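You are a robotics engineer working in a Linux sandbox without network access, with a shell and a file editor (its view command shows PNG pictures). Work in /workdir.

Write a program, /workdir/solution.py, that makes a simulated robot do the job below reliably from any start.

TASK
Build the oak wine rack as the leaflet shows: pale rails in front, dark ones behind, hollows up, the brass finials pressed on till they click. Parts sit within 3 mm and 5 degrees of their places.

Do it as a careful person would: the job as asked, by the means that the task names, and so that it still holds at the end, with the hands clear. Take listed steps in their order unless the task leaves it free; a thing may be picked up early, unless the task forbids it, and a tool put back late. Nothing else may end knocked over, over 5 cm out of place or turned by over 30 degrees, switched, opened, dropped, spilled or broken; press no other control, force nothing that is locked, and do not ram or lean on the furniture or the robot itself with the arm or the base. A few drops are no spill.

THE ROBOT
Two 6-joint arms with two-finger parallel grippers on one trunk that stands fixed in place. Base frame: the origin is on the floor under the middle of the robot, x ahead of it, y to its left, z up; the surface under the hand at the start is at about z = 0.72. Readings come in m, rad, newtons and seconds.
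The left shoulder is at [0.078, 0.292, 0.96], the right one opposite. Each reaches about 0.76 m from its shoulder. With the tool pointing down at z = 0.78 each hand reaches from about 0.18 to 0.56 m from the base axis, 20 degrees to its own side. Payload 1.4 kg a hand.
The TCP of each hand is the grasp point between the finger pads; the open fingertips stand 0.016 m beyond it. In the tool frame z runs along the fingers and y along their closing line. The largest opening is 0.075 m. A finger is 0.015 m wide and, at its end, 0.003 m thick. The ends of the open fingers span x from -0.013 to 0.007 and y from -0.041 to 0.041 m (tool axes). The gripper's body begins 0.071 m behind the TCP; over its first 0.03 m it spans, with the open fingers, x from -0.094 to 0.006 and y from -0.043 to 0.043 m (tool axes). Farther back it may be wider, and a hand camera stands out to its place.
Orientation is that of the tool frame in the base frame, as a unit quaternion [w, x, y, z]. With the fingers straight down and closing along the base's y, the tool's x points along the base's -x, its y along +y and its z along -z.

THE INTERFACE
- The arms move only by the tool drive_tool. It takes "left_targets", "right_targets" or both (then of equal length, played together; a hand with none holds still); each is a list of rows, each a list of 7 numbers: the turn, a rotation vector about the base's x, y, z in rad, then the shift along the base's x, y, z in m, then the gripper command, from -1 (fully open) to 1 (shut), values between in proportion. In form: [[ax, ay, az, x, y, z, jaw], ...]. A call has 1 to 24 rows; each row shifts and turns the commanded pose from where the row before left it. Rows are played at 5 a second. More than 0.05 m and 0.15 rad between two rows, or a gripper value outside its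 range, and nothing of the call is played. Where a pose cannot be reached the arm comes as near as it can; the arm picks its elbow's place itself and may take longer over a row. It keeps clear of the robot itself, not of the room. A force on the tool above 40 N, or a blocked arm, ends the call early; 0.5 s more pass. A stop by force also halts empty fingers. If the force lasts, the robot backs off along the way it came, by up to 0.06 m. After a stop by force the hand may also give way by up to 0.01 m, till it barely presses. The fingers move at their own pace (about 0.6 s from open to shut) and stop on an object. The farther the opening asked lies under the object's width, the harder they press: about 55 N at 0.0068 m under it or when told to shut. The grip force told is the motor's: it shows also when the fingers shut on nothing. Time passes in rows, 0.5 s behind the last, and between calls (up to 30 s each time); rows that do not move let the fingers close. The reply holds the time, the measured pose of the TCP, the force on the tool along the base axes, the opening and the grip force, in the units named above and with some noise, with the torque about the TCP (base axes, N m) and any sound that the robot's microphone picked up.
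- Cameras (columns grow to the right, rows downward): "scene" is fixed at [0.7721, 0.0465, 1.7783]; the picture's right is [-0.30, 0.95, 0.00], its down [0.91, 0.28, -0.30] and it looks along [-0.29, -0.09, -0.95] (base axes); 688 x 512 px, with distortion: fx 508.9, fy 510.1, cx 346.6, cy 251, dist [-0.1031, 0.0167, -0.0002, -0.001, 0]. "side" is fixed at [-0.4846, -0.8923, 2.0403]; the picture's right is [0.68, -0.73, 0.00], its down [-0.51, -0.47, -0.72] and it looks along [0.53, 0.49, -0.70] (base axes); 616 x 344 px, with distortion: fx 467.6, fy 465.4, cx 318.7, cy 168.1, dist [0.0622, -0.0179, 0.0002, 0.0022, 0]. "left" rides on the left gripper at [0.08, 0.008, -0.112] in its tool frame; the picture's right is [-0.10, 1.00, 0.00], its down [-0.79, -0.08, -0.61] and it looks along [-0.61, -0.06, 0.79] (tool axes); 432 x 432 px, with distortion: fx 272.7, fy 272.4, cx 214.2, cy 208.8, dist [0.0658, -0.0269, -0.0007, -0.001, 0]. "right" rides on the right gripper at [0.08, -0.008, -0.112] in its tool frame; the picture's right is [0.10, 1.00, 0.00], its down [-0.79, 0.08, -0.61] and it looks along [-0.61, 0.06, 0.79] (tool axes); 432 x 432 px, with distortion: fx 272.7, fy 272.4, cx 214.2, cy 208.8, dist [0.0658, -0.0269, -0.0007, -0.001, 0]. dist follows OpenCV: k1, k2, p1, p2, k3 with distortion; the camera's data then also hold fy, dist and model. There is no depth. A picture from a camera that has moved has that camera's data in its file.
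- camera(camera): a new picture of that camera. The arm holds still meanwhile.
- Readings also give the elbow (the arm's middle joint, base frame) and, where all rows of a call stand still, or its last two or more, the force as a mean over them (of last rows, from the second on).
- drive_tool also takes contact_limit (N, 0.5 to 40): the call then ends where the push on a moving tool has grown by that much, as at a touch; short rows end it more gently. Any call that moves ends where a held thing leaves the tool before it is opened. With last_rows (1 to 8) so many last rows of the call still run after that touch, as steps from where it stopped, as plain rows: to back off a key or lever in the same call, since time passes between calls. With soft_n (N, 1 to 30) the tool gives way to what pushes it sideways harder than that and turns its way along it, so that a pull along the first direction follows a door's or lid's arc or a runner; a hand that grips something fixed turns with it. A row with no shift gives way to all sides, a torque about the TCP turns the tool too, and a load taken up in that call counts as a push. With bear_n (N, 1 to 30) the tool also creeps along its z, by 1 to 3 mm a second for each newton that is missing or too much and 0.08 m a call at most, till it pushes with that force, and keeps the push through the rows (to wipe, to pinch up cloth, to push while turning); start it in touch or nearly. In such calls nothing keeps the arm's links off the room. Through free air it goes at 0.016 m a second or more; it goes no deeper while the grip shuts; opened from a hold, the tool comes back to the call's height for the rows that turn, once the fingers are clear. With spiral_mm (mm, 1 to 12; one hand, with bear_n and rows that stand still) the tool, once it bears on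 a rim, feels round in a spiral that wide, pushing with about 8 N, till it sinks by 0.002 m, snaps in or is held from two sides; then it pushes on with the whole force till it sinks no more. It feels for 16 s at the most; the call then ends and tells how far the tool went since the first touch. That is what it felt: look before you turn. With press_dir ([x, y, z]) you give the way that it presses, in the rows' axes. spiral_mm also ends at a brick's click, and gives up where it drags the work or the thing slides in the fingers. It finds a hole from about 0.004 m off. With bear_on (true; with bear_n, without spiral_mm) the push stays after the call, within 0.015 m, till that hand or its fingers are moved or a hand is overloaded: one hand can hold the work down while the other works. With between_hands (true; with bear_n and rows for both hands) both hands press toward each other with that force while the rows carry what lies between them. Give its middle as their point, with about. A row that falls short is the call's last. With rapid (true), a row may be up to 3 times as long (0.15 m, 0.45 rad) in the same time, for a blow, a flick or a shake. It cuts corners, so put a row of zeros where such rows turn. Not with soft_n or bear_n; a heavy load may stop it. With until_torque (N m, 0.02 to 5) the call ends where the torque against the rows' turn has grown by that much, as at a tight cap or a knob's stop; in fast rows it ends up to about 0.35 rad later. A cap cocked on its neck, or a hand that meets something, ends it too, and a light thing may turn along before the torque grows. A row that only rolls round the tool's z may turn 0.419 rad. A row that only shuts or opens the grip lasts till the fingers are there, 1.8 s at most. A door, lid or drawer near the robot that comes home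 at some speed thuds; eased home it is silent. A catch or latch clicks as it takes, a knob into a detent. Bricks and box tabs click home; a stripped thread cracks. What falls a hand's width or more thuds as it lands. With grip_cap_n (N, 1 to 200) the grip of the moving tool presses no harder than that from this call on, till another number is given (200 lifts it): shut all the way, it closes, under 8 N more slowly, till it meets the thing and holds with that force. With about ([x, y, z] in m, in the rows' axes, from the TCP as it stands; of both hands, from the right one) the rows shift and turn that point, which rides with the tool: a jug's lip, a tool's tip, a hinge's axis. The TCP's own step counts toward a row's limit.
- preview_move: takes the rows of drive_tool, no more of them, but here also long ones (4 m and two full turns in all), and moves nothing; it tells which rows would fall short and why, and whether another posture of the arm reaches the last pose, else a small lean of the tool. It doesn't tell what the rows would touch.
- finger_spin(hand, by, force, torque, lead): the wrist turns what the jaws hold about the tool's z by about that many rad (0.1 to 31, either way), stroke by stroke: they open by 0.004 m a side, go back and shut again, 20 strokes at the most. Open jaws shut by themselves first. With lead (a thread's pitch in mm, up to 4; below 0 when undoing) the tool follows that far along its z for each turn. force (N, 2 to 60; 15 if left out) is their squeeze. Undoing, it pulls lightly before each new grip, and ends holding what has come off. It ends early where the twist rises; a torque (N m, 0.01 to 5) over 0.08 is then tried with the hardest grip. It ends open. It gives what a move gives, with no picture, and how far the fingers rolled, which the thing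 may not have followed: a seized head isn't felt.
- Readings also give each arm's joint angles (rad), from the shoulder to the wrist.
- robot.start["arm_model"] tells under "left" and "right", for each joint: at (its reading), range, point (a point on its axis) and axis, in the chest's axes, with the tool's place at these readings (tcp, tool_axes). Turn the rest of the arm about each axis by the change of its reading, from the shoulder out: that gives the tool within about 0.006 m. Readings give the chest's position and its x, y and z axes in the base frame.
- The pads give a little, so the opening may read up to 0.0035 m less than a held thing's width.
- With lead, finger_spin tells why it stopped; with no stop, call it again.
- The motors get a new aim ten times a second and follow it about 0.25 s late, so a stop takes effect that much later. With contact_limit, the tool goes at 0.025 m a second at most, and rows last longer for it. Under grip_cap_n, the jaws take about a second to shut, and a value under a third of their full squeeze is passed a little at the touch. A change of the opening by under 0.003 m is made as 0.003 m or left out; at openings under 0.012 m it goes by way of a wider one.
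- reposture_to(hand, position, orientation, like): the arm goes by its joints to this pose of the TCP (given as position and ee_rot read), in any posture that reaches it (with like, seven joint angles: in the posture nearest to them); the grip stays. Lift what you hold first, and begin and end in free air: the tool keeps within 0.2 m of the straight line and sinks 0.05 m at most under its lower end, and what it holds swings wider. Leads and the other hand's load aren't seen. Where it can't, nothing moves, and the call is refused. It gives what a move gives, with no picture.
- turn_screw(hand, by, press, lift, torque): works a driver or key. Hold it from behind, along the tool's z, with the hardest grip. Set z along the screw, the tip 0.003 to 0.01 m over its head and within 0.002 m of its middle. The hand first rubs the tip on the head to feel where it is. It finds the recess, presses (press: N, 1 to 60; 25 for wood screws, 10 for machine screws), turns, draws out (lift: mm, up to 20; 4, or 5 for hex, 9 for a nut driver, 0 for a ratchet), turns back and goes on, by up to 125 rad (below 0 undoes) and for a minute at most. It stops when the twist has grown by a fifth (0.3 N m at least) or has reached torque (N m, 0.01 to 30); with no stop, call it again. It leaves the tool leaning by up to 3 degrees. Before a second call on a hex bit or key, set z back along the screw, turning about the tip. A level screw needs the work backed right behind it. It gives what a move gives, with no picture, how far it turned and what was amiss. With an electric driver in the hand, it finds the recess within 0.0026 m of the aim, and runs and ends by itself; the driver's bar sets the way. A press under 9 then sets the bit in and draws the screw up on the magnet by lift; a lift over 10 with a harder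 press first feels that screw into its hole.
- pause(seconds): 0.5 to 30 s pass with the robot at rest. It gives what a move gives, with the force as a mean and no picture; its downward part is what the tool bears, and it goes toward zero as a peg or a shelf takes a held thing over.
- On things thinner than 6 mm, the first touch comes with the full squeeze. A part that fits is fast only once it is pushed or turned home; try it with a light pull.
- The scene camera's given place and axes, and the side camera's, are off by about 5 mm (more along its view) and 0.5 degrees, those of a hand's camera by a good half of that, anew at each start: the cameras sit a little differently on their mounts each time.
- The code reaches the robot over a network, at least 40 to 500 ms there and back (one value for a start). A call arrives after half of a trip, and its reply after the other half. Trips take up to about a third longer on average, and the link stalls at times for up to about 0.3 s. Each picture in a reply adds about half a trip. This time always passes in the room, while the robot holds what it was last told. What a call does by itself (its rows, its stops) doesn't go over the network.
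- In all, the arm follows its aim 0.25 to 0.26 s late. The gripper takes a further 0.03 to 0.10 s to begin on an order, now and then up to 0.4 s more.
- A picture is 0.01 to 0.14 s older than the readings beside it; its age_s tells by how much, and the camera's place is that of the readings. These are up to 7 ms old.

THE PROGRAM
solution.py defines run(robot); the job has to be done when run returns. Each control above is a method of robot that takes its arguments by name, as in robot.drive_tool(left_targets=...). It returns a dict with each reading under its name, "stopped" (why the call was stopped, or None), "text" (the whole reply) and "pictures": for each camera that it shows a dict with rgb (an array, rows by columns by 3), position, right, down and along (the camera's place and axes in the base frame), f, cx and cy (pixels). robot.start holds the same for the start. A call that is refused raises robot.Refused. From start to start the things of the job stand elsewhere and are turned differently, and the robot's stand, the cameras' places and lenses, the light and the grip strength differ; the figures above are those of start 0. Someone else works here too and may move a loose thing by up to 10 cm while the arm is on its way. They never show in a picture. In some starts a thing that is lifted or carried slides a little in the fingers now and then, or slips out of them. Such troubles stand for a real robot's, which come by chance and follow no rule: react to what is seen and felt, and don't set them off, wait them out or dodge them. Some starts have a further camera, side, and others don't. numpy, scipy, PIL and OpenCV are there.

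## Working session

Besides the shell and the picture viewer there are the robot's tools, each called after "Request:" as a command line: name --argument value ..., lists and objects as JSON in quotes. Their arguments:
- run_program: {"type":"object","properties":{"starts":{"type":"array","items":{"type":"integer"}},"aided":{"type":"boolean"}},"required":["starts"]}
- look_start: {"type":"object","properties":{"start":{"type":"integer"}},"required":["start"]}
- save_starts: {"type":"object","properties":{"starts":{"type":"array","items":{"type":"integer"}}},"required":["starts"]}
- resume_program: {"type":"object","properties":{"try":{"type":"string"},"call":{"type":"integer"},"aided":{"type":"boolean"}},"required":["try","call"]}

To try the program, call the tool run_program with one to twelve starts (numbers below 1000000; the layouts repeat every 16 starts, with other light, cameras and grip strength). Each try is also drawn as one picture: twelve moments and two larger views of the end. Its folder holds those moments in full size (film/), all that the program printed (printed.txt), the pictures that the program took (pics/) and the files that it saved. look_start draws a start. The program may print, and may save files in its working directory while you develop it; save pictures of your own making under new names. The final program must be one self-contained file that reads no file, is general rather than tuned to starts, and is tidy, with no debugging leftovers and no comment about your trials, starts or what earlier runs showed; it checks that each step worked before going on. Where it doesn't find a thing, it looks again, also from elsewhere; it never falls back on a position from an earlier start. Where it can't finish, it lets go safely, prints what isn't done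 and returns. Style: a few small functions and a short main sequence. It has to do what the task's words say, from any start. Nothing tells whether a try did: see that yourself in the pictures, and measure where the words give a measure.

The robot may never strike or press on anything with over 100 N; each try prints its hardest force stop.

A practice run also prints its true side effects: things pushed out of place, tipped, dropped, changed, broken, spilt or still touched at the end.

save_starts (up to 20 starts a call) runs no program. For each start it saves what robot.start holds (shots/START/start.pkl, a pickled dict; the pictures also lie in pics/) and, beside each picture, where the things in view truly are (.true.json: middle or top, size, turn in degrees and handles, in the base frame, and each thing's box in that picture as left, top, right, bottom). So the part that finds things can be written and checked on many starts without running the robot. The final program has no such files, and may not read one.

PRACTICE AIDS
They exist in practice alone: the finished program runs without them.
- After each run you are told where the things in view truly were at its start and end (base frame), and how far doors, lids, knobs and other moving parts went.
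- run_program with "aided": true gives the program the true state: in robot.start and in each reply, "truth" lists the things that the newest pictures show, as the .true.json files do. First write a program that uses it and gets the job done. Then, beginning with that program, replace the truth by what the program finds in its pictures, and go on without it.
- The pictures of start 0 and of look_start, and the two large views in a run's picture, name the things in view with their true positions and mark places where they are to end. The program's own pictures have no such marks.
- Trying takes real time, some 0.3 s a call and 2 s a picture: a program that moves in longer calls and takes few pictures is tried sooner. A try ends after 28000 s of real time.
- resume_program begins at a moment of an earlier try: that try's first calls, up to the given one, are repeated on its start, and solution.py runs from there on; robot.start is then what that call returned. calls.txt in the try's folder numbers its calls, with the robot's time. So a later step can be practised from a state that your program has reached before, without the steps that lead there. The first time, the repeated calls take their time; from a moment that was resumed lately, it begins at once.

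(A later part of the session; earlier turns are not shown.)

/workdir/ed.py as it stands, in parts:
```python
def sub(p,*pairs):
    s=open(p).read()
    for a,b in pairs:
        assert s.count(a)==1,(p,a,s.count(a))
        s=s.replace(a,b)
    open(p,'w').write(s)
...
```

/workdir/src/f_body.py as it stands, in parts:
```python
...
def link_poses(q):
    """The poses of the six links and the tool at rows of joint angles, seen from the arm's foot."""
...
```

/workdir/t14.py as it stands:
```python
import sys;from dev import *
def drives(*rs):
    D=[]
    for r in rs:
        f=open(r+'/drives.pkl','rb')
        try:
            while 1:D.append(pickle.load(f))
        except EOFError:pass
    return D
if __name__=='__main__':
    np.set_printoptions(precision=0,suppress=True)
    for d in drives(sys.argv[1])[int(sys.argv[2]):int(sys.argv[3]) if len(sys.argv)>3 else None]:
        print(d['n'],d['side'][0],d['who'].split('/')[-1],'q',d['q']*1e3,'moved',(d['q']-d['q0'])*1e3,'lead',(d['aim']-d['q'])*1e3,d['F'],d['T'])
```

```bash
cd /workdir && cat src/k_job.py; cat dev.py
```

```text
# ---------------------------------------------------------------- the job

SURROUNDINGS = Shape([box((-260, 600), (-900, 900), (-60, -18), "table"), box((195, 400), (-900, 900), (-18, 600), "table")])
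UNSEEN = Shape([box((-260, 200), (-450, 450), (-60, 120), "table")])


def loose(rig, kind=None):
    fitted = [seat.part for seat in rig.seats]
    return [part for part in rig.parts if part not in fitted and not part.carrier and kind in (None, part.kind)]


def take_stock(rig, name):
    """Take a picture, forget the loose parts that it contradicts, and look in it for all that are lost."""
    view = rig.view(name)
    edges = rig.study([view])
    if (support(edges) or 0) < 0.55:
        return False
    for part in loose(rig):
        if support(edges, part, 40) is not None and support(edges, part) < 0.3:
            rig.lose(part)
    for kind in COUNTS:
        find_parts(rig, view, kind)
    for part in loose(rig):
        points = apply(part.pose, spine(part.shape, 0.01))
        if part in rig.unchecked and view.shows(view.project(points)).mean() > 0.7 and np.linalg.norm(points.mean(0) - view.pose[:3, 3]) < 0.38:
            check_part(rig, view, part)
    return True


def survey(rig, spot, arm=None):
    """Look with a hand's camera at a place on the mat, keeping above all that may stand there."""
    points = apply(rig.base.pose, np.add(spot, [(0.04, 0, 0), (-0.04, 0, 0), (0, 0.04, 0), (0, -0.04, 0)]))
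    arm = arm or rig.arms[int(points[:, 1].mean() < 0)]
    park(rig, rig.other(arm))
    return bool(watch(rig, arm, points, [Thing("unseen", UNSEEN, rig.base.pose)])) and take_stock(rig, arm.side)


def get_bearings(rig):
    """Find the kit, and learn how the arms' readings differ from the truth."""
    rig.fixtures.append(Thing("unseen", UNSEEN, pose([0.5, 0, TABLE + 0.018])))
    for arm in rig.arms:
        rig.find_fingers(arm, rig.robot.start["pictures"][arm.side])
        rig.anchor(arm)
    for arm in sorted(rig.arms, key=lambda arm: -arm.sign * arm.pose[1, 3]):
        park(rig, arm)
    if not any(find_base(rig, rig.view(name)) for name in ("scene", "left", "right", "scene")):
        raise Trouble("the base board is not in sight")
    rig.fixtures[-1] = Thing("surroundings", SURROUNDINGS, rig.base.pose)
    take_stock(rig, "scene")
    for arm in rig.arms:
        looks = [take_stock(rig, arm.side)] + [survey(rig, (x, y * arm.sign, 0), arm) for x, y in ((-0.05, 0.05), (-0.15, 0.27), (0, 0.27))]
        if sum(looks) < 2:
            raise Trouble(f"the {arm.side} camera does not agree with the others")


def search(rig):
    """Look for lost parts from above, and then from near by, beginning where they were last."""
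    for arm in rig.arms:
        park(rig, arm)
    take_stock(rig, "scene")
    spots = [np.array([x, y, 0]) for x in (-0.17, -0.03, 0.11) for y in (-0.4, -0.24, -0.08, 0.08, 0.24, 0.4)]
    while spots and rig.lost and not any(arm.held for arm in rig.arms):
        last = apply(inv(rig.base.pose), rig.lost[-1].pose[:3, 3])
        spots.sort(key=lambda spot: np.linalg.norm(spot - last))
        survey(rig, spots.pop(0))


def seat_holds(rig, seat, arm, grips):
    shorts = (0, 0.01, 0.02, 0.03) if seat.depth > 0.04 else (0,)
    return holds(arm, seat.kind, grips, seated_pose(rig, seat), seat.depth + 0.02, rig.obstacles(), shorts)


def through_cost(hold, offers):
    """What it costs to go on to the seat without changing this hold."""
    return min((offer.cost for offer in offers if (offer.arm, offer.grip) == (hold.arm, hold.grip)), default=9)


def picks_at(rig, part, place, grips):
    things = rig.obstacles(but=[part])
    return [hold for arm in rig.arms for hold in holds(arm, part.kind, [grip for grip in grips if grip.pickable], place, 0.04, things)]


def choose_pick(rig, seat, offers):
    """The part and the hold on it that lead most easily to one of the holds at the seat."""
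    side, picks = apply(inv(rig.base.pose), peg_tips(rig, seat))[:, 1].mean(), []
    for part in loose(rig, seat.kind):
        crossing = apply(inv(rig.base.pose), part.pose[:3, 3])[1] * side < -0.001
        picks += [(hold.cost + 0.5 * crossing, part, hold) for hold in picks_at(rig, part, part.pose, grips_of(part.kind))]
    if not picks:
        raise Trouble(f"no {seat.kind} can be picked up")
    picks.sort(key=lambda pick: pick[0])
    plans = [(cost + hold.grip.cost + through_cost(hold, offers), part, hold) for cost, part, hold in picks]
    if min(plan[0] for plan in plans) > 2:
        distinct = {(hold.arm, hold.grip): (cost, part, hold) for cost, part, hold in reversed(picks)}
        passable = ((cost + meeting.cost, part, hold) for cost, part, hold in sorted(distinct.values(), key=lambda pick: pick[0])[:30]
                    if (meeting := find_meeting(rig, hold.arm, hold.grip, seat.kind, offers, rig.obstacles(but=[part]))))
        plans += itertools.islice(passable, 6)
    return min(plans, key=lambda plan: plan[0])[1:]


def deliver(rig, seat, arm, offers):
    """Bring the held part to its seat, by way of the other hand where that is easier; else lay it down more handily."""
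    for passes in range(3):
        grip, other = Grip(inv(arm.held.local), arm.grip.width, 0, arm.grip.pickable), rig.other(arm)
        own = seat_holds(rig, seat, arm, [grip])
        park(rig, other)
        meeting = None if own and own[0].cost < 1.5 else find_meeting(rig, arm, grip, seat.kind, offers, rig.obstacles())
        if own and not (meeting and meeting.cost < own[0].cost and not passes):
            return place(rig, seat, own[0])
        if not meeting and not passes:
            detours = [Hold(other, way, None, 0) for way in grips_of(seat.kind) if way.pickable and way.tool[2, 2] < -0.5]
            meeting = find_meeting(rig, arm, grip, seat.kind, rig.random.permutation(detours), rig.obstacles())
        if not meeting:
            break
        hand_over(rig, arm, meeting)
        arm = other
    put_down(rig, arm, offers)


def free_places(rig, part):
    """Poses in which a part could rest on the mat clear of all else, in random order."""
    things = rig.obstacles()
    grid = itertools.product(np.arange(-0.19, 0.11, 0.02), np.arange(-0.34, 0.35, 0.02), range(0, 360, 45), RESTS[part.kind])
    for x, y, yaw, tilt in rig.random.permutation(list(grid)):
        T = pose([x, y, 0], turn(Z * yaw * DEG)) @ at_rest(part.shape, tilt)
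        on_mat = (np.abs(apply(T, part.shape.bounds)[:, :2] + [0.045, 0]) < [0.16, 0.36]).all()
        if on_mat and clearance(things, apply(rig.base.pose @ raised(T, 0.02), part.shape.skin)) > 0.019:
            yield rig.base.pose @ T


def put_down(rig, arm, offers=()):
    """Lay the held part on the mat, if possible so that it can be picked up for one of the offered holds."""
    part, things = arm.held, rig.obstacles()
    grip, wanted = Grip(inv(part.local), arm.grip.width, 0, arm.grip.pickable), list({offer.grip: 0 for offer in offers})
    places = ((T, hold) for T in free_places(rig, part) for hold in holds(arm, part.kind, [grip], T, 0.04, things, (0, 0.005, 0.015, 0.03)))
    options = [(hold.cost - T[2, 2] + min((again.cost + through_cost(again, offers) for again in picks_at(rig, part, T, wanted)), default=9), T, hold)
               for T, hold in itertools.islice(places, 30)]
    if not options:
        raise Trouble(f"there is no room to put the {part.kind} down")
    _, T, hold = min(options, key=lambda option: option[0])
    rig.travel(arm, arm.joints_for(raised(T, 0.04) @ hold.tool))
    rig.look([arm.side], [part])
    rig.slide(arm, raised(T, hold.short - 0.001) @ hold.twin @ inv(part.local), 0.04, free=False)
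    let_go(rig, arm, T @ hold.twin, hold.short)
    part.loosen(RESTING)


def fetch(rig, seat, offers):
    """Pick up a part for the seat, once it has been seen from near by."""
    take_stock(rig, "scene")
    part, hold = choose_pick(rig, seat, offers)
    if part in rig.unchecked:
        survey(rig, apply(inv(rig.base.pose), part.pose[:3, 3]), hold.arm)
        part, hold = choose_pick(rig, seat, offers)
    park(rig, rig.other(hold.arm))
    pick(rig, part, hold)


def work_on(rig, seat):
    """Take a seat as far towards done as all goes well."""
    if not seat.part:
        offers = sorted((hold for arm in rig.arms for hold in seat_holds(rig, seat, arm, grips_of(seat.kind))),
                        key=lambda hold: hold.cost + hold.grip.cost)
        if not any(arm.held for arm in rig.arms):
            fetch(rig, seat, offers)
        deliver(rig, seat, next(arm for arm in rig.arms if arm.held), offers)
    if seat.part:
        drive_home(rig, seat)


def seen_again(rig, part):
    """Look at a fitted part from other places; returns whether it is there."""
    for arm in rig.arms * 2:
        park(rig, rig.other(arm))
        if seen(rig, watch(rig, arm, apply(part.pose, part.shape.bounds), []) + ["scene"], part):
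            return True
        arm.shunned.append(arm.q)
    return False


def get_clear(rig, arm, rise):
    """Lift a held part off what it touches, or open an empty hand and draw it back."""
    arm.shunned.append(arm.q)
    if arm.held and arm.opening < arm.grip.width - 0.008:
        rig.lose(arm.held)
        arm.held = None
    if arm.room(arm.q, arm.opening, rig.obstacles(None if arm.held else arm), arm.held) < 0.01:
        if not arm.held and arm.opening > 0.008:
            rig.drive(arm, [arm.aim], max(arm.opening, 0.044))
        rig.slide(arm, raised(arm.pose, rise) if arm.held else backed(arm.pose, 0.04), free=False)


def recover(rig, seat, doubtful):
    """Get the hands clear and find out how things lie now."""
    for arm in sorted(rig.arms, key=lambda arm: bool(arm.held)):
        with contextlib.suppress(Trouble):
            get_clear(rig, arm, seat.depth + 0.01)
        rig.anchor(arm)
    if doubtful in rig.parts and not doubtful.carrier and not (doubtful is seat.part and seen_again(rig, doubtful)):
        rig.lose(doubtful)
        seat.part = None
    search(rig)


def fill(rig, seat):
    """Work on a seat, getting over troubles on the way; returns whether it is done."""
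    rig.snapped = False
    for arm in rig.arms:
        arm.shunned.clear()
    for _ in range(10):
        try:
            work_on(rig, seat)
        except Trouble as trouble:
            print(f"{seat.kind}, tier {seat.tier + 1}: {trouble}")
            with contextlib.suppress(Trouble):
                recover(rig, seat, trouble.part)
        if seat.done:
            break
    return seat.done


def leave(rig):
    """Lay down what is still held, and take the hands away."""
    for arm in sorted(rig.arms, key=lambda arm: bool(arm.held)):
        with contextlib.suppress(Trouble):
            if arm.held:
                put_down(rig, arm)
        with contextlib.suppress(Trouble):
            park(rig, arm)


def run(robot):
    rig = Rig(robot)
    try:
        get_bearings(rig)
        for seat in rig.seats:
            if not fill(rig, seat) and seat.kind != "finial":
                break
    except Trouble as trouble:
        print(trouble)
    leave(rig)
    undone = [f"{seat.kind} (tier {seat.tier + 1})" for seat in rig.seats if not seat.done]
    print("Not done: " + ", ".join(undone) if undone else "The rack is built.")
import sys;sys.path.insert(0,'/workdir')
import lib
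from lib import *
import os,re
LOG=None
def log(*a,**k):
    global LOG
    if LOG is None: LOG=open('log.txt','w')
    print(*a,file=LOG,flush=True,**k)
NPIC=[0]
def dump(E,tag=''):
    NPIC[0]+=1;os.makedirs('o',exist_ok=True)
    cv2.imwrite('o/%03d_%s.jpg'%(NPIC[0],tag),tile([draw(e,1.5 if e.view.rgb.shape[1]<500 else 1.27) for e in E],len(E)),[cv2.IMWRITE_JPEG_QUALITY,88])
def tool_at(p,pitch=0,yaw=0): return pose(p,turn(Z*yaw*DEG)@turn(-Y*pitch*DEG)@DOWN)

class Spy:
    def __init__(s,r): s.n=0;s.r=r;s.start=r.start;s.Refused=r.Refused;s.truth=r.start.get('truth')
    def __getattr__(s,n):
        def f(**k):
            try: o=getattr(s.r,n)(**k);s.n+=1
            except s.Refused as e: log('   REFUSED',n,e);raise
            if o.get('truth'): s.truth=o['truth']
            for kk in o:
                if 'out of reach' in kk: log('   SHORT',kk,o[kk],'call',s.n)
            if o.get('stopped'): log('   STOP',n,o['stopped'],'call',s.n)
            if o.get('heard'): log('   HEARD',n,o['heard'],'call',s.n,'F',o.get('left_contact_force'),o.get('right_contact_force'))
            for l in o.get('text','').split('\n'):
                if n!='camera' and not re.match(r'(clock|left|right|chest|truth|stop|heard)',l) and l.strip(): log('   TEXT',l[:300])
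            return o
        return f
START=[int((re.findall(r'start(\d+)',os.getcwd()) or [0])[0])]
def true_off(rig,part):
    t=getattr(rig.robot,'truth',None)
    if not t or part.kind=='finial': return ''
    c=apply(inv(rig.base.pose)@part.pose,part.shape.bounds.mean(0))+origin(START[0]);x=min(t,key=lambda x:np.linalg.norm(x['centre']-c));d=(c-x['centre'])*1e3
    return 'est-true %s tilt %s'%(d,x.get('tilt')) if np.linalg.norm(d)<30 else ''
_study=Rig.study
def study(self,views,watched=()):
    names=[next((a.side for a in self.arms if a.camera is v.camera),'scene') for v in views]
    before=[w.pose for w in watched];ab=[a.pose for a in self.arms];t0=time.time()
    if SNAP[0]: snap(self,'s/%03d.pkl'%(NPIC[0]+1),views=views,watched=watched,truth=getattr(self.robot,'truth',None))
    E=_study(self,views,watched);dump(E,'_'.join(names))
    log(' look#%d'%NPIC[0],names,[None if support([e]) is None else float(round(support([e]),2)) for e in E],*['%s d%s'%(a.side[0],gap(a.pose,b)*1e3) for a,b in zip(self.arms,ab) if a.side in names],
        *['| %s %s d%s %s'%(w.kind,None if support(E,w) is None else round(support(E,w),2),gap(w.pose,b)*1e3,true_off(self,w)) for w,b in zip(watched,before)])
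    return E
SNAP=[True]
Rig.study=study
_step=Rig.step
STEPS=[]
def step(self,arm,change,**k):
    q,l=arm.q.copy(),arm.aim-arm.q;_step(self,arm,change,**k);log('   step want',change*1e3,'got',(arm.q-q)*1e3,'lead',(arm.aim-arm.q)*1e3,'F',self.reply[arm.side+'_contact_force'])
Rig.step=step
_settle=Rig.settle
def settle(self,arm,errors,tol):
    e=errors()[0];r=_settle(self,arm,errors,tol);log('  settle',e*1e3,'->',errors()[0]*1e3);return r
Rig.settle=settle
_slide=Rig.slide
def slide(self,arm,goal,*a,**k):
    d=gap(goal,arm.pose);_slide(self,arm,goal,*a,**k);log('  slide',d[:3]*1e3,'left',gap(goal,arm.pose)*1e3,'F',self.reply[arm.side+'_contact_force'],'w %.1f'%(arm.opening*1e3))
Rig.slide=slide
_travel=Rig.travel
def travel(self,arm,goal,*a,**k):
    t0=time.process_time();_travel(self,arm,goal,*a,**k);log('  travel',arm.side,'left',(goal-arm.q)*1e3,'cpu %.1f'%(time.process_time()-t0),'clock',self.reply['clock'])
Rig.travel=travel
def desc(h):
    T=h.grip.tool;return '%s p%s z%s y%s c%.2f s%d'%(h.arm.side[0],(T[:3,3]*1e3).round().astype(int),T[:3,2].round(1),T[:3,1].round(1),h.cost,h.short*1e3)

def snap(rig,path,**extra):
    os.makedirs(os.path.dirname(path) or '.',exist_ok=True)
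    names={id(v):k for k,v in {**SHAPES,'BASE':BASE,'STAND':STAND,'robot':rig.robot,'reply':rig.reply}.items()}
    for v in extra.get('views',()): names[id(v.features)]='features'
    class P(pickle.Pickler):
        def persistent_id(s,o): return names.get(id(o))
    with open(path,'wb') as f: P(f).dump(dict(rig=rig,call=getattr(rig.robot,'n',0),**extra))
def unsnap(path,robot=None):
    class U(pickle.Unpickler):
        def persistent_load(s,k): return {**SHAPES,'BASE':BASE,'STAND':STAND,'robot':robot,'reply':robot and robot.start,'features':None}[k]
    d=U(open(path,'rb')).load()
    for v in d.get('views',()): v.features=v.rgb.astype(np.float32)@TO_FEATURES.T
    return d

_drive=Rig.drive
DRIVES=[]
def drive(self,arm,aims,*a,**k):
    q,aim=arm.q.copy(),arm.aim.copy()
    try: _drive(self,arm,aims,*a,**k)
    finally:
        with open('drives.pkl','ab') as f: pickle.dump(dict(side=arm.side,q0=q,aim0=aim,aims=np.array(aims),q=arm.q.copy(),aim=arm.aim.copy(),who=sys._getframe(2).f_code.co_name+'/'+sys._getframe(3).f_code.co_name+'/'+sys._getframe(4).f_code.co_name,held=arm.held and arm.held.kind,F=self.reply[arm.side+'_contact_force'],T=self.reply[arm.side+'_ft_torque'],n=self.robot.n),f)
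Rig.drive=drive

def wrap(name,before=None,after=None):
    f=getattr(lib,name)
    def g(*a,**k):
        if before: before(*a,**k)
        r=f(*a,**k)
        if after: after(r,*a,**k)
        return r
    setattr(lib,name,g);globals()[name]=g
def rel(rig,T): return '%s tilt%.0f yaw%.0f'%((apply(inv(rig.base.pose),T[:3,3])*1e3).round().astype(int),np.arccos(np.clip(T[2,2],-1,1))/DEG,np.arctan2(T[1,0],T[0,0])/DEG)
_fp=lib.find_parts
def fp(rig,views,kind):
    n=len(rig.parts);_fp(rig,views,kind)
    if len(rig.parts)>n: log('  found',kind,*[rel(rig,p.pose) for p in rig.parts[n:]],sep=' | ')
    elif any(p.kind==kind for p in rig.lost): log('  none',kind,*['%.2f,%.2f %s'%(a,s,rel(rig,T)) for a,s,T in rig.found[:2]],sep=' | ')
lib.find_parts=fp
_lose=Rig.lose
def lose(self,part): log('  LOSE',part.kind,rel(self,part.pose));_lose(self,part)
Rig.lose=lose
def at_seat(rig,seat):
    i=rig.seats.index(seat);log('== seat',i,seat.kind,seat.pegs,'call',rig.robot.n,'clock',rig.reply['clock'],time.strftime('%H:%M:%S'));snap(rig,'call%d.pkl'%rig.robot.n)
wrap('work_on',at_seat)
wrap('pick',lambda rig,part,hold:log('- pick',rel(rig,part.pose),desc(hold)))
wrap('place',lambda rig,seat,hold:(log('- place',desc(hold),'call',rig.robot.n),snap(rig,'call%d.pkl'%rig.robot.n)))
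wrap('hand_over',lambda rig,giver,m:(log('- hand_over',desc(m.take),rel(rig,giver.links(m.q)[6,0]@giver.held.local),'call',rig.robot.n),snap(rig,'call%d.pkl'%rig.robot.n)))
wrap('put_down',lambda rig,arm,*a:log('- put_down'))
wrap('recover',lambda rig,seat,t:(log('- RECOVER',sys.exc_info()[1],'call',rig.robot.n),snap(rig,'call%d.pkl'%rig.robot.n)))
wrap('survey',lambda rig,spot,arm=None:log('- survey',arm and arm.side,np.round(spot,2)))
wrap('check_part',None,lambda r,rig,view,part:log('  check',part.kind,rel(rig,part.pose),part not in rig.unchecked,*['%.2f/%.0f'%(a,np.arccos(np.clip(T[2,2],-1,1))/DEG) for a,s,T in rig.found[:3]]))
wrap('press',lambda rig,part,*a:log('- press',part.kind,a,'call',rig.robot.n),lambda r,rig,*a:log('  pressed',rig.snapped))
wrap('drive_home',lambda rig,seat:log('  heights',(seat.depth-sunk(rig,seat.part,seat))*1e3,'astray %.1f'%(astray(rig,seat.part,seat)*1e3)))
wrap('leave',lambda rig:(log('- leave call',rig.robot.n,'clock',rig.reply['clock'],time.strftime('%H:%M:%S')),snap(rig,'call%d.pkl'%rig.robot.n)))
def guarded(robot):
    try: lib.run(Spy(robot))
    except (Exception,SystemExit):
        import traceback;log(traceback.format_exc());print('CRASH')
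LIMIT=[7]
def _count(rig,seat,t):
    LIMIT[0]-=1
    if LIMIT[0]<0: raise SystemExit
wrap('recover',None,lambda r,*a:_count(*a))
```

```bash
cd /workdir && cat t34.py; cat t32.py; cat t33.py; cat ed.py
```

```text
import pickle,sys,re,numpy as np
np.set_printoptions(precision=2,suppress=True,linewidth=200)
B={**pickle.load(open('v/oth_a.pkl','rb')),**pickle.load(open('v/oth_b.pkl','rb'))};D=[];S=[]
for r in {k[0] for k in B}:
    for l in open(r+'/log.txt'):
        m=re.match(r' look#(\d+) \[.*?\] \[(.*?)\].*\| (\S+(?: rail)?) (\S+) d\[([^\]]*)\]',l)
        if m and (r,int(m.group(1))) in B:
            b=B[r,int(m.group(1))];d=np.array(m.group(5).split(),float);dd=b['d']*1e3-d;D.append(dd);old=min(x for x in eval(m.group(2)) if x is not None);new=min(v for v in b['views'] if v is not None);S.append((old,new,b['part'] or 0))
            if np.abs(dd[:3]).max()>1 or new<0.6 or (b['part'] or 0)<0.5: print(r[-2:],m.group(1),m.group(3),old,'%.2f'%new,m.group(4),b['part'],d,b['d']*1e3,l.split('est-true')[-1].strip()[:30])
print(len(D),np.percentile(np.abs(D),[50,90,99],axis=0),np.percentile(S,[0,1,5,50],axis=0))
# refit saved looks: t32.py out.pkl regex runs...
import os;os.environ['OMP_NUM_THREADS']='1'
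import sys,re,dev
from dev import *
res={};lib.AGREED=0
for r in sys.argv[3:]:
    for l in open(r+'/log.txt'):
        m=re.match(r' look#(\d+)',l)
        if m and re.search(sys.argv[2],l):
            n=int(m.group(1));d=unsnap('%s/s/%03d.pkl'%(r,n));rig=d['rig'];w=d['watched'];before=[p.pose for p in w];mean=rig.belief.mean.copy()
            E=dev._study(rig,d['views'],w)
            res[r,n]=dict(views=[support([e]) for e in E],all=support(E),part=support(E,w[0]) if w else None,n=sum((e.owned_by(w[0])&~e.shading).sum() for e in E) if w else 0,held=bool(w and w[0].carrier),kind=w[0].kind if w else None,pose=w[0].pose if w else None,d=gap(w[0].pose,before[0]) if w else None,rej=np.allclose(mean,rig.belief.mean,atol=1e-9))
pickle.dump(res,open(sys.argv[1],'wb'))
import pickle,sys,numpy as np
np.set_printoptions(precision=2,suppress=True,linewidth=200)
def load(n): return {**pickle.load(open(f'v/{n}_a.pkl','rb')),**pickle.load(open(f'v/{n}_b.pkl','rb'))}
A,B=load(sys.argv[1]),load(sys.argv[2])
f=lambda x:-1 if x is None else x
for R in A,B:
    print(len(R),'rej',sum(r['rej'] for r in R.values()),'minview pct',np.percentile([min(v for v in r['views'] if v is not None) for r in R.values()],[0,1,5,10,50]),'part',np.percentile([r['part'] for r in R.values() if r['part'] is not None],[0,1,5,10,50]),'None',sum(r['part'] is None for r in R.values()))
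for k,b in B.items():
    a=A[k]
    if min(map(f,b['views']))<0.58 or f(b['part'])<0.45: print(k[0][-2:],k[1],np.array(list(map(f,a['views']+[a['part']]))),'->',np.array(list(map(f,b['views']+[b['part']]))),b['n'],'held'*b['held'],b['d']*1e3)
d=np.array([np.abs(A[k]['pose'][:3,3]-B[k]['pose'][:3,3]).max() for k in B if not A[k]['rej']])*1e3;print('moved',np.percentile(d,[50,90,99,100]))
def sub(p,*pairs):
    s=open(p).read()
    for a,b in pairs:
        assert s.count(a)==1,(p,a,s.count(a))
        s=s.replace(a,b)
    open(p,'w').write(s)
def between(p,a,b,new):
    s=open(p).read();i=s.index(a);j=s.index(b,i) if b else len(s);open(p,'w').write(s[:i]+new+s[j:])
```

```bash
cd /workdir && grep -m3 'look#.*|' runs/021_start18/log.txt | cut -c1-300; python3 - <<'E'
from ed import *
sub('t34.py',(r"""r' look#(\d+) \[.*?\] \[(.*?)\].*\| (\S+(?: rail)?) (\S+) d\[([^\]]*)\]'""",r"""r' look#(\d+) \[[^\]]*\] \[([^\]]*)\].*\| (\S+(?: rail)?) (\S+) d\[([^\]]*)\]'"""),("eval(m.group(2))","eval('['+m.group(2)+']')"))
E
python3 t34.py | cut -c1-220
```

```text
 look#11 ['right'] [0.63] r d[-0.28  0.06  1.65  1.51 -1.2   0.83] | dark rail 0.75 d[ 0.05  0.14 -0.14  0.25 -0.41 -0.3 ] est-true [-0.34  0.12 -0.05] tilt 0
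 look#12 ['right'] [0.61] r d[-0.43  0.41  0.04  0.95  1.73  2.3 ] | dark rail 0.62 d[ 0.16 -0.05 -0.06  0.09  0.04  0.12] est-true [-0.18  0.06 -0.12] tilt 0
 look#13 ['right'] [0.79] r d[ 0.42 -0.65 -0.73  0.52  2.84 -2.47] | dark rail 0.98 d[ 0.59 -0.85 -2.82 -0.8  23.94 -2.44] est-true [ 0.02  0.41 -2.07] tilt 0
29 20 dark rail 0.03 0.34 0.1 0.25136612021857924 [0. 0. 0. 0. 0. 0.] [ -8.01   8.36 -11.71  88.86   2.93 -13.2 ] [12.56 -0.09 16.59] tilt 10
561 [[0.01 0.02 0.01 0.1  0.09 0.08]
 [0.06 0.11 0.08 1.05 1.01 0.54]
 [0.22 0.34 0.26 2.83 2.94 1.93]] [[0.03 0.34 0.25]
 [0.61 0.67 0.63]
 [0.68 0.75 0.75]
 [0.8  0.85 0.9 ]]
```

```bash
cd /workdir && grep -n '^== seat\|^- ' runs/021_start29/log.txt | head -24; sed -n '/^- place/,/RECOVER/p' runs/021_start29/log.txt | head -70 | cut -c1-230
```

```text
13:- survey left [-0.05  0.05  0.  ]
19:- survey left [-0.15  0.27  0.  ]
25:- survey left [0.   0.27 0.  ]
31:- survey right [-0.05 -0.05  0.  ]
37:- survey right [-0.15 -0.27  0.  ]
43:- survey right [ 0.   -0.27  0.  ]
50:== seat 0 dark rail [0, 1] call 21 clock 53.3 10:30:43
54:- pick [ -20 -236   12] tilt0 yaw180 l p[90  0  9] z[-0.8  0.  -0.6] y[-0. -1. -0.] c0.34 s0
63:- place l p[89  0  9] z[-0.8  0.  -0.6] y[-0. -1. -0.] c0.91 s20 call 33
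110:- RECOVER the dark rail has not gone over its pegs call 83
116:== seat 0 dark rail [0, 1] call 89 clock 162.1 10:33:45
117:- hand_over r p[ 0 -4  4] z[-0.5  0.6 -0.6] y[-0.  -0.7 -0.7] c0.82 s0 [-181  -92   78] tilt2 yaw108 call 89
128:- place r p[-1 -4  4] z[-0.5  0.6 -0.6] y[ 0.  -0.7 -0.7] c0.72 s30 call 105
171:== seat 1 pale rail [2, 3] call 152 clock 249.6 10:35:47
175:- pick [-20 180  12] tilt0 yaw0 l p[0 0 9] z[ 0.  0. -1.] y[0. 1. 0.] c0.35 s0
186:- place l p[ 0  0 10] z[-0. -0. -1.] y[-0.  1. -0.] c0.31 s0 call 166
211:== seat 2 post [0] call 195 clock 311.9 10:37:12
214:- pick [-45 352  34] tilt0 yaw-0 l p[ 0  0 22] z[ 0.5  0.  -0.9] y[0. 1. 0.] c0.00 s0
223:- place l p[ 1  0 22] z[ 0.5  0.  -0.9] y[0. 1. 0.] c0.00 s0 call 207
246:== seat 3 post [1] call 233 clock 383.6 10:38:48
249:- pick [-106 -352   33] tilt0 yaw-0 l p[ 0  0 22] z[ 0.9  0.  -0.5] y[0. 1. 0.] c0.00 s0
259:- place l p[-1  0 21] z[ 0.9 -0.  -0.5] y[ 0.  1. -0.] c0.01 s0 call 246
278:== seat 4 post [2] call 268 clock 452.8 10:40:36
280:- survey left [0.02 0.35 0.03]
- place l p[89  0  9] z[-0.8  0.  -0.6] y[-0. -1. -0.] c0.91 s20 call 33
  travel left left [ -1.46 -19.97  33.62 -22.93  -1.7    0.44] cpu 0.6 clock 85.4
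  travel right left [-3.68 -2.7  -2.32 -9.21  3.45  3.02] cpu 0.0 clock 91.2
 look#14 ['left', 'right', 'scene'] [0.75, 0.82, 0.88] l d[-8.44  2.84 -2.54 -2.21 12.21  0.99] r d[ 0.79 -0.35 -0.85 -3.18  3.19 -2.3 ] | dark rail 0.9 d[-8.07  2.13 -2.25 -5.49  8.04  4.73] est-true [0.31 0.01 0.07] tilt 0
  slide [  6.34  -4.   -12.18] left [-5.89 -2.5  -3.14  5.42 22.27 -4.82] F [-5.7, 0.6, -1.1] w 23.2
 look#15 ['left', 'right'] [0.72, 0.81] l d[-5.32  0.72  0.24  4.56  7.87 -1.43] r d[ 0.09 -0.    0.22  0.04 -0.03  0.41] | dark rail 0.86 d[-5.17  1.17 -0.23  6.67 -1.7   2.69] est-true [0.34 1.34 0.52] tilt 2
   step want [ -6.51  11.48   0.   -11.23   0.    -3.46] got [ -6.94  20.69 -12.66  -2.77   0.11  -0.65] lead [ -3.82   2.73  20.25 -13.87  -6.78  -7.31] F [1.6, 0.7, 0.2]
  settle [ 0.18 -2.57 -1.53  1.4  -2.58 -1.6  -0.05  0.98] -> [ 0.17  0.14  0.52  0.28  0.13  0.41 -0.07  0.76]
 look#16 ['left', 'right'] [0.67, 0.81] l d[-1.16 -0.51 -0.31 -3.02 -1.54 -0.94] r d[-0.06  0.04  0.1  -0.31 -0.14  0.1 ] | dark rail 0.77 d[-1.22 -1.04 -0.15 -3.96  0.77 -0.86] est-true [0.71 0.04 0.26] tilt 1
   step want [ 4.93  0.    0.   -3.76 -4.08 -3.  ] got [  8.58   5.29  -0.36  -8.66 -12.09  -7.13] lead [ -0.06  -2.14  20.86 -10.11   1.24  -1.67] F [2.2, 0.1, 1.4]
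   step want [  0.   -11.38   5.67   0.    16.84   0.  ] got [ -1.81 -11.39  17.73  -6.62   4.16  -5.44] lead [  1.75 -18.01   8.8   -3.48  20.78   3.77] F [6.5, 0.3, 0.7]
   step want [ 0.   -6.99  0.    0.   17.02  6.46] got [-0.3  -8.97 15.44 -5.75 10.12  6.54] lead [  2.05 -16.03  -6.65   2.27  27.68   3.69] F [3.7, 0.3, -1.2]
   step want [ 2.8   0.   -6.76  0.    0.    3.49] got [  2.66  -4.01 -10.41   2.42   2.62   5.68] lead [  3.73 -12.02  -3.    -0.15  25.06   1.49] F [4.1, 0.0, -0.2]
   step want [0.   0.   0.   0.   4.57 0.  ] got [  0.49  -6.8   20.97 -11.54   5.57  -3.19] lead [  3.24  -5.23 -23.97  11.39  24.06   4.68] F [-0.9, 0.1, -1.9]
  settle [1.42 1.35 0.42 1.08 1.36 0.56 0.09 0.72] -> [-0.   -0.27  0.23  0.73 -0.28  0.11 -0.08  1.17]
 look#17 ['left', 'right'] [0.81, 0.83] l d[ 1.61  1.   -0.27  1.34 -5.07  2.38] r d[-0.09  0.07  0.18 -0.03 -0.54  0.34] | dark rail 0.8 d[ 2.    0.52 -1.04 10.42 -3.27  4.38] est-true [0.22 0.76 1.5 ] tilt 2
   step want [ 0.    0.    0.    5.71 -8.36  5.82] got [ 0.88 -1.59  1.6   4.89 -9.6   5.72] lead [  3.33  -3.37 -25.05  11.    -5.68   5.71] F [1.6, 0.8, -1.5]
   step want [ 0.    0.    0.    0.   -3.74  2.81] got [-0.12 -7.07 -6.08  2.08 -3.07  2.01] lead [  3.45   3.7  -18.97   8.91  -6.36   6.51] F [-1.9, 0.2, -1.2]
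   step want [ 2.71 14.35  0.    0.   -9.97  0.  ] got [ 3.1   5.04 -3.74  7.92 -5.78  7.14] lead [  3.05  18.09 -15.23   0.99 -10.55  -0.64] F [-2.7, -0.4, -0.4]
   step want [ 0.   15.11 -4.4   0.   -3.74 -3.56] got [  0.71  14.84   1.24 -10.06  -5.83  -2.77] lead [  2.34  18.36 -20.87  11.06  -8.46  -4.3 ] F [1.9, -0.1, 0.0]
   step want [ 0.    0.    0.    4.25  0.   -3.73] got [  0.35   3.17 -13.88  11.33   0.22   0.35] lead [ 1.99 15.19 -6.99  3.99 -8.68 -8.38] F [-1.1, 0.4, 0.1]
   step want [ 0.    0.    0.    5.03  0.   -3.07] got [ 0.21  5.5  -8.23 12.85 -2.07 -0.66] lead [  1.78   9.69   1.23  -3.83  -6.61 -10.8 ] F [-6.2, -1.0, 0.1]
  settle [-2.28 -0.68  0.81 -0.31 -0.72  0.04 -0.51  1.28] -> [ 0.32 -0.11 -0.34  0.58 -0.07  0.12  0.3   0.88]
 look#18 ['left', 'right'] [0.75, 0.8] l d[-1.86 -0.69  0.14 -1.97  5.36 -1.39] r d[-0.13 -0.06 -0.34 -0.24  0.82 -0.1 ] | dark rail 0.8 d[-2.12 -0.84  0.53 -6.64  5.33 -3.47] est-true [0.4  0.24 0.13] tilt 1
   step want [ 0.    0.    0.   -9.75  7.28 -5.51] got [  1.5    6.33 -10.11  -2.12  15.72  -4.3 ] lead [  1.35   3.33  12.22 -11.96   8.77 -10.46] F [-2.0, -0.3, -0.5]
   step want [ 0.    0.    0.    0.   -4.64  0.  ] got [ -0.82   4.05  19.61 -21.26 -18.79  -1.37] lead [ 2.17 -0.72 -7.38  9.3   6.4  -9.09] F [4.4, 1.0, 0.0]
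   step want [  0.     0.   -22.13  21.79   6.79   0.  ] got [  0.34 -11.29   7.41   0.99   8.58  -5.97] lead [  1.83  10.57 -41.74  30.1   10.77  -3.12] F [-4.0, -0.4, -0.8]
   step want [  0.     0.   -12.4    9.89   3.67   3.88] got [  1.07  -1.39 -51.47  46.3    3.04   9.73] lead [ 0.77 11.96 -2.67 -6.32 11.4  -0.82] F [-2.4, -0.1, -0.4]
   step want [ 0.   22.81 -8.27  0.    0.    0.  ] got [ -0.31  17.92   5.13 -15.52  -0.08  -0.19] lead [  1.08  16.86 -23.39   9.2   11.48  -0.63] F [2.3, 0.9, -0.3]
   step want [0.   0.   0.   4.65 0.   0.  ] got [ 0.58 -5.32  4.8   1.98  0.25  0.42] lead [  0.49  22.18 -28.19  11.87  11.23  -1.05] F [-1.6, -0.7, -0.8]
  settle [ 2.3   0.51 -0.76  1.88  0.59  0.12  0.57  0.63] -> [-0.42 -0.33 -0.7   0.04 -0.27 -0.03  0.43  0.76]
   step want [ 0.   25.55  0.    0.    0.    0.  ] got [ -1.15  21.89 -26.68   8.31  -5.61  -0.94] lead [ 1.3  19.88 18.22 -4.75  8.98  0.62] F [3.3, 1.0, 4.0]
   step want [0.   7.59 0.   0.   0.   0.  ] got [  1.23  -9.8   23.97 -10.04  -6.77  -2.16] lead [ 0.07 37.26 -5.76  5.28 15.75  2.78] F [1.6, -0.4, 3.5]
   step want [0.   7.59 0.   0.   0.   0.  ] got [  0.29 -12.15  27.44 -12.69  -4.13  -2.11] lead [ -0.23  57.   -33.2   17.97  19.88   4.89] F [-1.1, 0.0, 2.7]
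   step want [0.   7.59 0.   0.   0.   0.  ] got [  0.59   6.39 -10.64   1.89  -0.07  -1.29] lead [ -0.81  58.2  -22.55  16.08  19.95   6.18] F [-4.8, 0.2, 2.8]
  slide [0.65 0.35 6.63] left [  8.5   -1.38   4.8   11.   -22.26  -3.74] F [-17.1, 0.0, 2.2] w 23.2
 look#19 ['left', 'right'] [0.6, 0.8] l d[-1.82 -0.3  -1.34  5.05  1.51 -4.91] r d[ 0.02  0.02  0.12 -0.46 -0.34  0.12] | dark rail 0.8 d[-2.56  0.82 -1.56  5.9  -2.99 -9.46] est-true [0.92 0.12 0.78] tilt 1
  settle [ 8.73 -1.49  0.75  7.62 -1.46  1.06  0.2  -0.8 ] -> [ 8.73 -1.49  0.75  7.62 -1.46  1.06  0.2  -0.8 ]
   step want [ 0.   16.18  0.    0.    0.    0.  ] got [  4.63  26.2  -47.21  19.32 -14.26   9.7 ] lead [-5.58 11.96  2.18  1.05 20.27 -8.77] F [-0.6, 1.3, 4.5]
   step want [0.   7.77 0.   0.   0.   0.  ] got [-0.45 -4.16 13.32 -2.87 -1.22 -6.54] lead [ -5.12  37.86 -11.14   3.92  21.49  -2.23] F [3.8, 1.2, 5.9]
   step want [0.   7.77 0.   0.   0.   0.  ] got [  0.49  -5.79  10.53 -12.11  -0.4   -0.47] lead [ -5.61  51.43 -21.67  16.03  21.89  -1.76] F [-7.3, 0.4, 2.1]
   step want [0.   7.77 0.   0.   0.   0.  ] got [ -0.21  14.23 -24.66  13.81   0.53  -0.14] lead [-5.41 44.96  3.    2.22 21.36 -1.62] F [3.8, 1.3, 6.7]
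  slide [ 7.05 -0.53  6.43] left [  23.79   -2.7    26.86    5.52 -101.71   -5.19] F [-27.9, -0.5, -1.3] w 23.2
 look#20 ['left', 'right'] [0.03, 0.64] l d[0. 0. 0. 0. 0. 0.] r d[0. 0. 0. 0. 0. 0.] | dark rail 0.1 d[0. 0. 0. 0. 0. 0.] est-true [12.56 -0.09 16.59] tilt 10
  settle [13.32 -1.55  7.61 13.82 -1.49  7.85  0.18 -4.54] -> [13.32 -1.55  7.61 13.82 -1.49  7.85  0.18 -4.54]
  slide [26.01 -2.95  1.84] left [  37.3    -1.68   20.63   17.27 -171.13  -11.43] F [-2.7, 2.4, 6.7] w 23.2
 look#21 ['left', 'right'] [0.78, 0.83] l d[ 3.1   2.93  2.87 -9.76 -3.3  11.88] r d[-0.42  0.26 -0.4  -0.03  0.3   0.24] | dark rail 0.76 d[ 3.84  1.3   1.29 15.26  5.38  7.96] est-true [ 0.07 -0.24  0.16] tilt 10
- RECOVER the dark rail has not gone over its pegs call 83
- place r p[-1 -4  4] z[-0.5  0.6 -0.6] y[ 0.  -0.7 -0.7] c0.72 s30 call 105
  travel right left [ 2.38  3.42 -6.66  9.36 -1.63  0.67] cpu 2.2 clock 204.2
  travel left left [  3.09 -12.77  -1.28  -5.42  -2.88  -2.33] cpu 0.0 clock 208.3
 look#26 ['right', 'left', 'scene'] [0.81, 0.81, 0.92] l d[-0.59 -2.16 -0.92 -1.51 12.58  2.87] r d[-0.48 -0.6  -1.02 -1.68  2.13 -0.4 ] | dark rail 0.84 d[-0.36 -0.87 -1.19 -6.44 -0.15 -2.43] est-true [-0.75  0.46  0.72] tilt 0
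  slide [  1.77  -1.46 -13.7 ] left [-2.97 -1.22 -7.78 -7.51 14.18  0.98] F [-2.2, -1.3, -0.1] w 32.8
 look#27 ['right', 'left'] [0.79, 0.82] l d[ 0.15 -0.13  0.02  0.25  0.98 -0.01] r d[-0.17  0.17 -0.09  0.05 -0.21  0.39] | dark rail 0.78 d[-0.13  0.07 -0.16 -1.31 -1.37 -0.07] est-true [-0.09  0.56  1.04] tilt 1
   step want [ 0.   15.49  0.    0.    3.44  2.38] got [-1.14 22.29 -1.73  0.73  0.57 -0.71] lead [-2.43 16.94 -7.63 -7.21  7.82  8.97] F [-1.6, -1.1, -0.1]
  settle [-0.57  0.28 -3.08 -0.23  0.43 -2.6  -0.31  0.62] -> [-0.43  0.28  0.89 -0.17  0.41  0.64  0.16 -0.03]
 look#28 ['right', 'left'] [0.78, 0.84] l d[ 0.1  -0.04  0.05  0.03  0.24 -0.06] r d[-0.04 -0.09 -0.21 -0.37  0.03  0.06] | dark rail 0.87 d[-0.01 -0.15 -0.24 -1.25 -0.77 -0.39] est-true [-0.38 -0.21  1.06] tilt 0
   step want [ 0.   -4.75  0.    0.    2.83  1.8 ] got [-1.64  0.43 -7.01 -5.46  1.04  0.64] lead [ -1.77 -21.38  -2.27  -0.76   8.73   8.79] F [0.8, 1.4, -1.7]
   step want [ 0.   -4.03  0.   13.28  3.73  2.06] got [-0.9  -0.7  -0.45 13.    4.72  2.73] lead [ -0.87 -24.71  -1.82   8.38   7.74   8.12] F [-0.1, 1.2, -0.6]
  settle [-0.42  0.25  0.97 -0.14  0.38  0.7   0.17 -0.01] -> [-0.46  0.02  0.54 -0.46  0.06  0.57 -0.02 -0.17]
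 look#29 ['right', 'left'] [0.81, 0.84] l d[ 0.06 -0.03  0.03  0.01  0.15 -0.06] r d[-0.34 -0.17 -0.93 -1.43  1.22  0.39] | dark rail 0.87 d[-0.3  -0.18 -0.99 -2.39  0.96 -0.03] est-true [-0.21  0.34  1.01] tilt 0
   step want [ 0.   14.48  0.    0.    0.    0.  ] got [-0.12  9.7  -1.46 -2.23 -1.95 -2.86] lead [-0.57 20.7   0.21  5.09  4.04  4.59] F [-1.6, -0.4, -0.1]
   step want [0.   6.36 0.   0.   0.   0.  ] got [ 0.11  0.75 -0.32 -0.19 -0.42  1.11] lead [-0.68 26.31  0.53  5.27  4.45  3.48] F [-2.1, -1.5, 1.9]
   step want [0.   6.36 0.   0.   0.   0.  ] got [-0.49  1.37 -0.12 -1.98  0.15 -0.16] lead [-0.2  31.31  0.65  7.25  4.3   3.64] F [-3.4, -1.2, 3.6]
   step want [0.   6.06 0.   0.   0.   0.  ] got [ 0.11  0.44 -0.17 -0.19  0.03  0.02] lead [-0.31 36.93  0.82  7.44  4.28  3.62] F [-2.9, -2.1, 3.8]
  slide [-0.17  0.25  9.68] left [ 0.69  1.01  4.64  1.14 -7.17  1.34] F [2.0, 2.1, -2.4] w 32.8
 look#30 ['right', 'left'] [0.8, 0.84] l d[ 0.02 -0.03 -0.02  0.03  0.16 -0.08] r d[ 0.3  -0.26 -0.03 -0.35 -1.05 -0.86] | dark rail 0.87 d[ 0.27 -0.23  0.01 -1.86 -1.48 -2.93] est-true [-0.6   0.64  0.95] tilt 0
   step want [  0.     0.     0.   -11.18   4.19  -2.74] got [ 0.32  1.27 -1.98 -6.41  0.09 -2.48] lead [ -0.07 -26.12   7.29  -9.83  11.04  -6.72] F [1.2, -0.1, -1.1]
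   step want [ 0.    0.    0.   -5.05  4.17 -2.04] got [  0.17  -0.24   0.74 -13.63   6.99  -1.95] lead [ -0.24 -25.88   6.55  -1.25   8.22  -6.82] F [2.6, 2.1, -1.6]
   step want [0.   0.   0.   8.11 0.   0.  ] got [-1.44 -3.27  4.33  3.71  1.84 -0.69] lead [  1.2  -22.61   2.22  12.95   6.38  -6.13] F [2.4, 2.2, -2.1]
```

```bash
cd /workdir && cat t31.py; python3 t31.py runs/021_* | cut -c1-250; grep -h '^- place\|^- hand_over' runs/021_*/log.txt | awk '{print}' | grep -o 'place.* c[0-9.]* s[0-9]*' | grep -o 'c[0-9.]* s[0-9]*' | sort -k1.2 -n -r | head -30 | tr '\n' ' '
```

```text
import sys,glob
from dev import *
from t14 import drives
for r in sys.argv[1:]:
    out=[];n=0
    for d in drives(r):
        if d['who']=='slide/slide/engage': n+=1;k=d['held'];q=d['q'][2]
        if d['who'] in('slide/slide/place',) or n and d['who'].endswith(('recover','get_clear')): out.append('%s%d'%(k[0] if k!='pale rail' else 'r',n)+('(%.2f)'%q if n>1 else ''));n=0
    print(r,*out)
runs/021_start18 d1 r1 p1 p1 p1 p1 d1 r1 p1 p1 p1 p1 d1 r1 t1 t1 f1 f1 f1 f1 f1
runs/021_start29 d3(-0.96) d2(-0.29) r1 p1 p1 p1 p1 d1 r1 p1 p1 p1 p1 d1 r1 t1 t1 f1 f1 f1 f1
runs/021_start32 d1 r1 p1 p1 p1 p1 d1 r1 p1 p1 p1 p1 d1 r1 t1 t1 f1 f1 f1 f1
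runs/021_start33 d1 r1 p1 p1 p1 p1 d1 r1 p1 p1 p1 p1 d1 r2(-0.42) t1 t1 f1 f1 f1 f1
runs/021_start36 d1 r1 p1 p1 p1 p1 d1 r1 p1 p1 p1 p1 d1 r1 t1 t1 f1 f1 f1 f1
runs/021_start39 d1 r1 p1 p1 p1 p1 d1 r1 p1 p1 p1 p1 d1 r1 t1 t1 f1 f1 f1 f1 f1 f1 f1
runs/021_start43 d1 r2(-0.42) p1 p1 p1 p1 d1 r1 p1 p1 p1 p1 d1 r1 t1 t1 f4(-0.46) f1 f1 f1 f1 f1
runs/021_start46 d1 r1 p1 p1 p1 p1 d1 r1 p1 p1 p1 p1 d1 r1 t1 t1 f1 f1 f1 f1
c1.42 s0 c1.23 s0 c0.95 s20 c0.91 s20 c0.80 s0 c0.80 s0 c0.73 s30 c0.73 s30 c0.72 s30 c0.67 s20 c0.64 s0 c0.64 s0 c0.59 s0 c0.59 s0 c0.58 s0 c0.55 s0 c0.53 s10 c0.51 s10 c0.50 s0 c0.50 s0 c0.50 s0 c0.49 s10 c0.48 s0 c0.47 s10 c0.44 s0 c0.43 s0 c0.42 s0 c0.38 s0 c0.36 s0 c0.34 s0 
```

```bash
cd /workdir && cat t14.py | head -20; cat > t35.py <<'E'
import sys,glob
from dev import *
from t14 import drives
R=[]
for r in sorted(glob.glob('runs/021_*')+glob.glob('runs/018_*')):
    for d in drives(r):
        if d['who'].startswith('step/step/settle') :
            want=d['aim']-d['aim0'];got=d['q']-d['q0'];idle=np.abs(want)<1e-6
            T0,T1=link_poses(d['q0'])[6,0],link_poses(d['q'])[6,0]
            R.append((d['q'][2],np.sqrt((got[idle]**2).sum())*1e3,{None:0,'post':1,'finial':1,'tie':1}.get(d['held'],2),abs(d['q'][4])))
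R=np.array(R)
for k in range(3):
  for a,b in zip([-1.3,-1,-.9,-.8,-.7,-.6,-.4,-.2,0,.5],[-1,-.9,-.8,-.7,-.6,-.4,-.2,0,.5,1.5]):
    m=(R[:,2]==k)&(R[:,0]>=a)&(R[:,0]<b)
    if m.sum(): print(k,a,b,m.sum(),np.percentile(R[m,1],[50,90,100]))
E
python3 t35.py
```

```text
import sys;from dev import *
def drives(*rs):
    D=[]
    for r in rs:
        f=open(r+'/drives.pkl','rb')
        try:
            while 1:D.append(pickle.load(f))
        except EOFError:pass
    return D
if __name__=='__main__':
    np.set_printoptions(precision=0,suppress=True)
    for d in drives(sys.argv[1])[int(sys.argv[2]):int(sys.argv[3]) if len(sys.argv)>3 else None]:
        print(d['n'],d['side'][0],d['who'].split('/')[-1],'q',d['q']*1e3,'moved',(d['q']-d['q0'])*1e3,'lead',(d['aim']-d['q'])*1e3,d['F'],d['T'])Traceback (most recent call last):
  File "/workdir/t35.py", line 14, in <module>
    m=(R[:,2]==k)&(R[:,0]>=a)&(R[:,0]<b)
       ~^^^^^
IndexError: too many indices for array: array is 1-dimensional, but 2 were indexed
```

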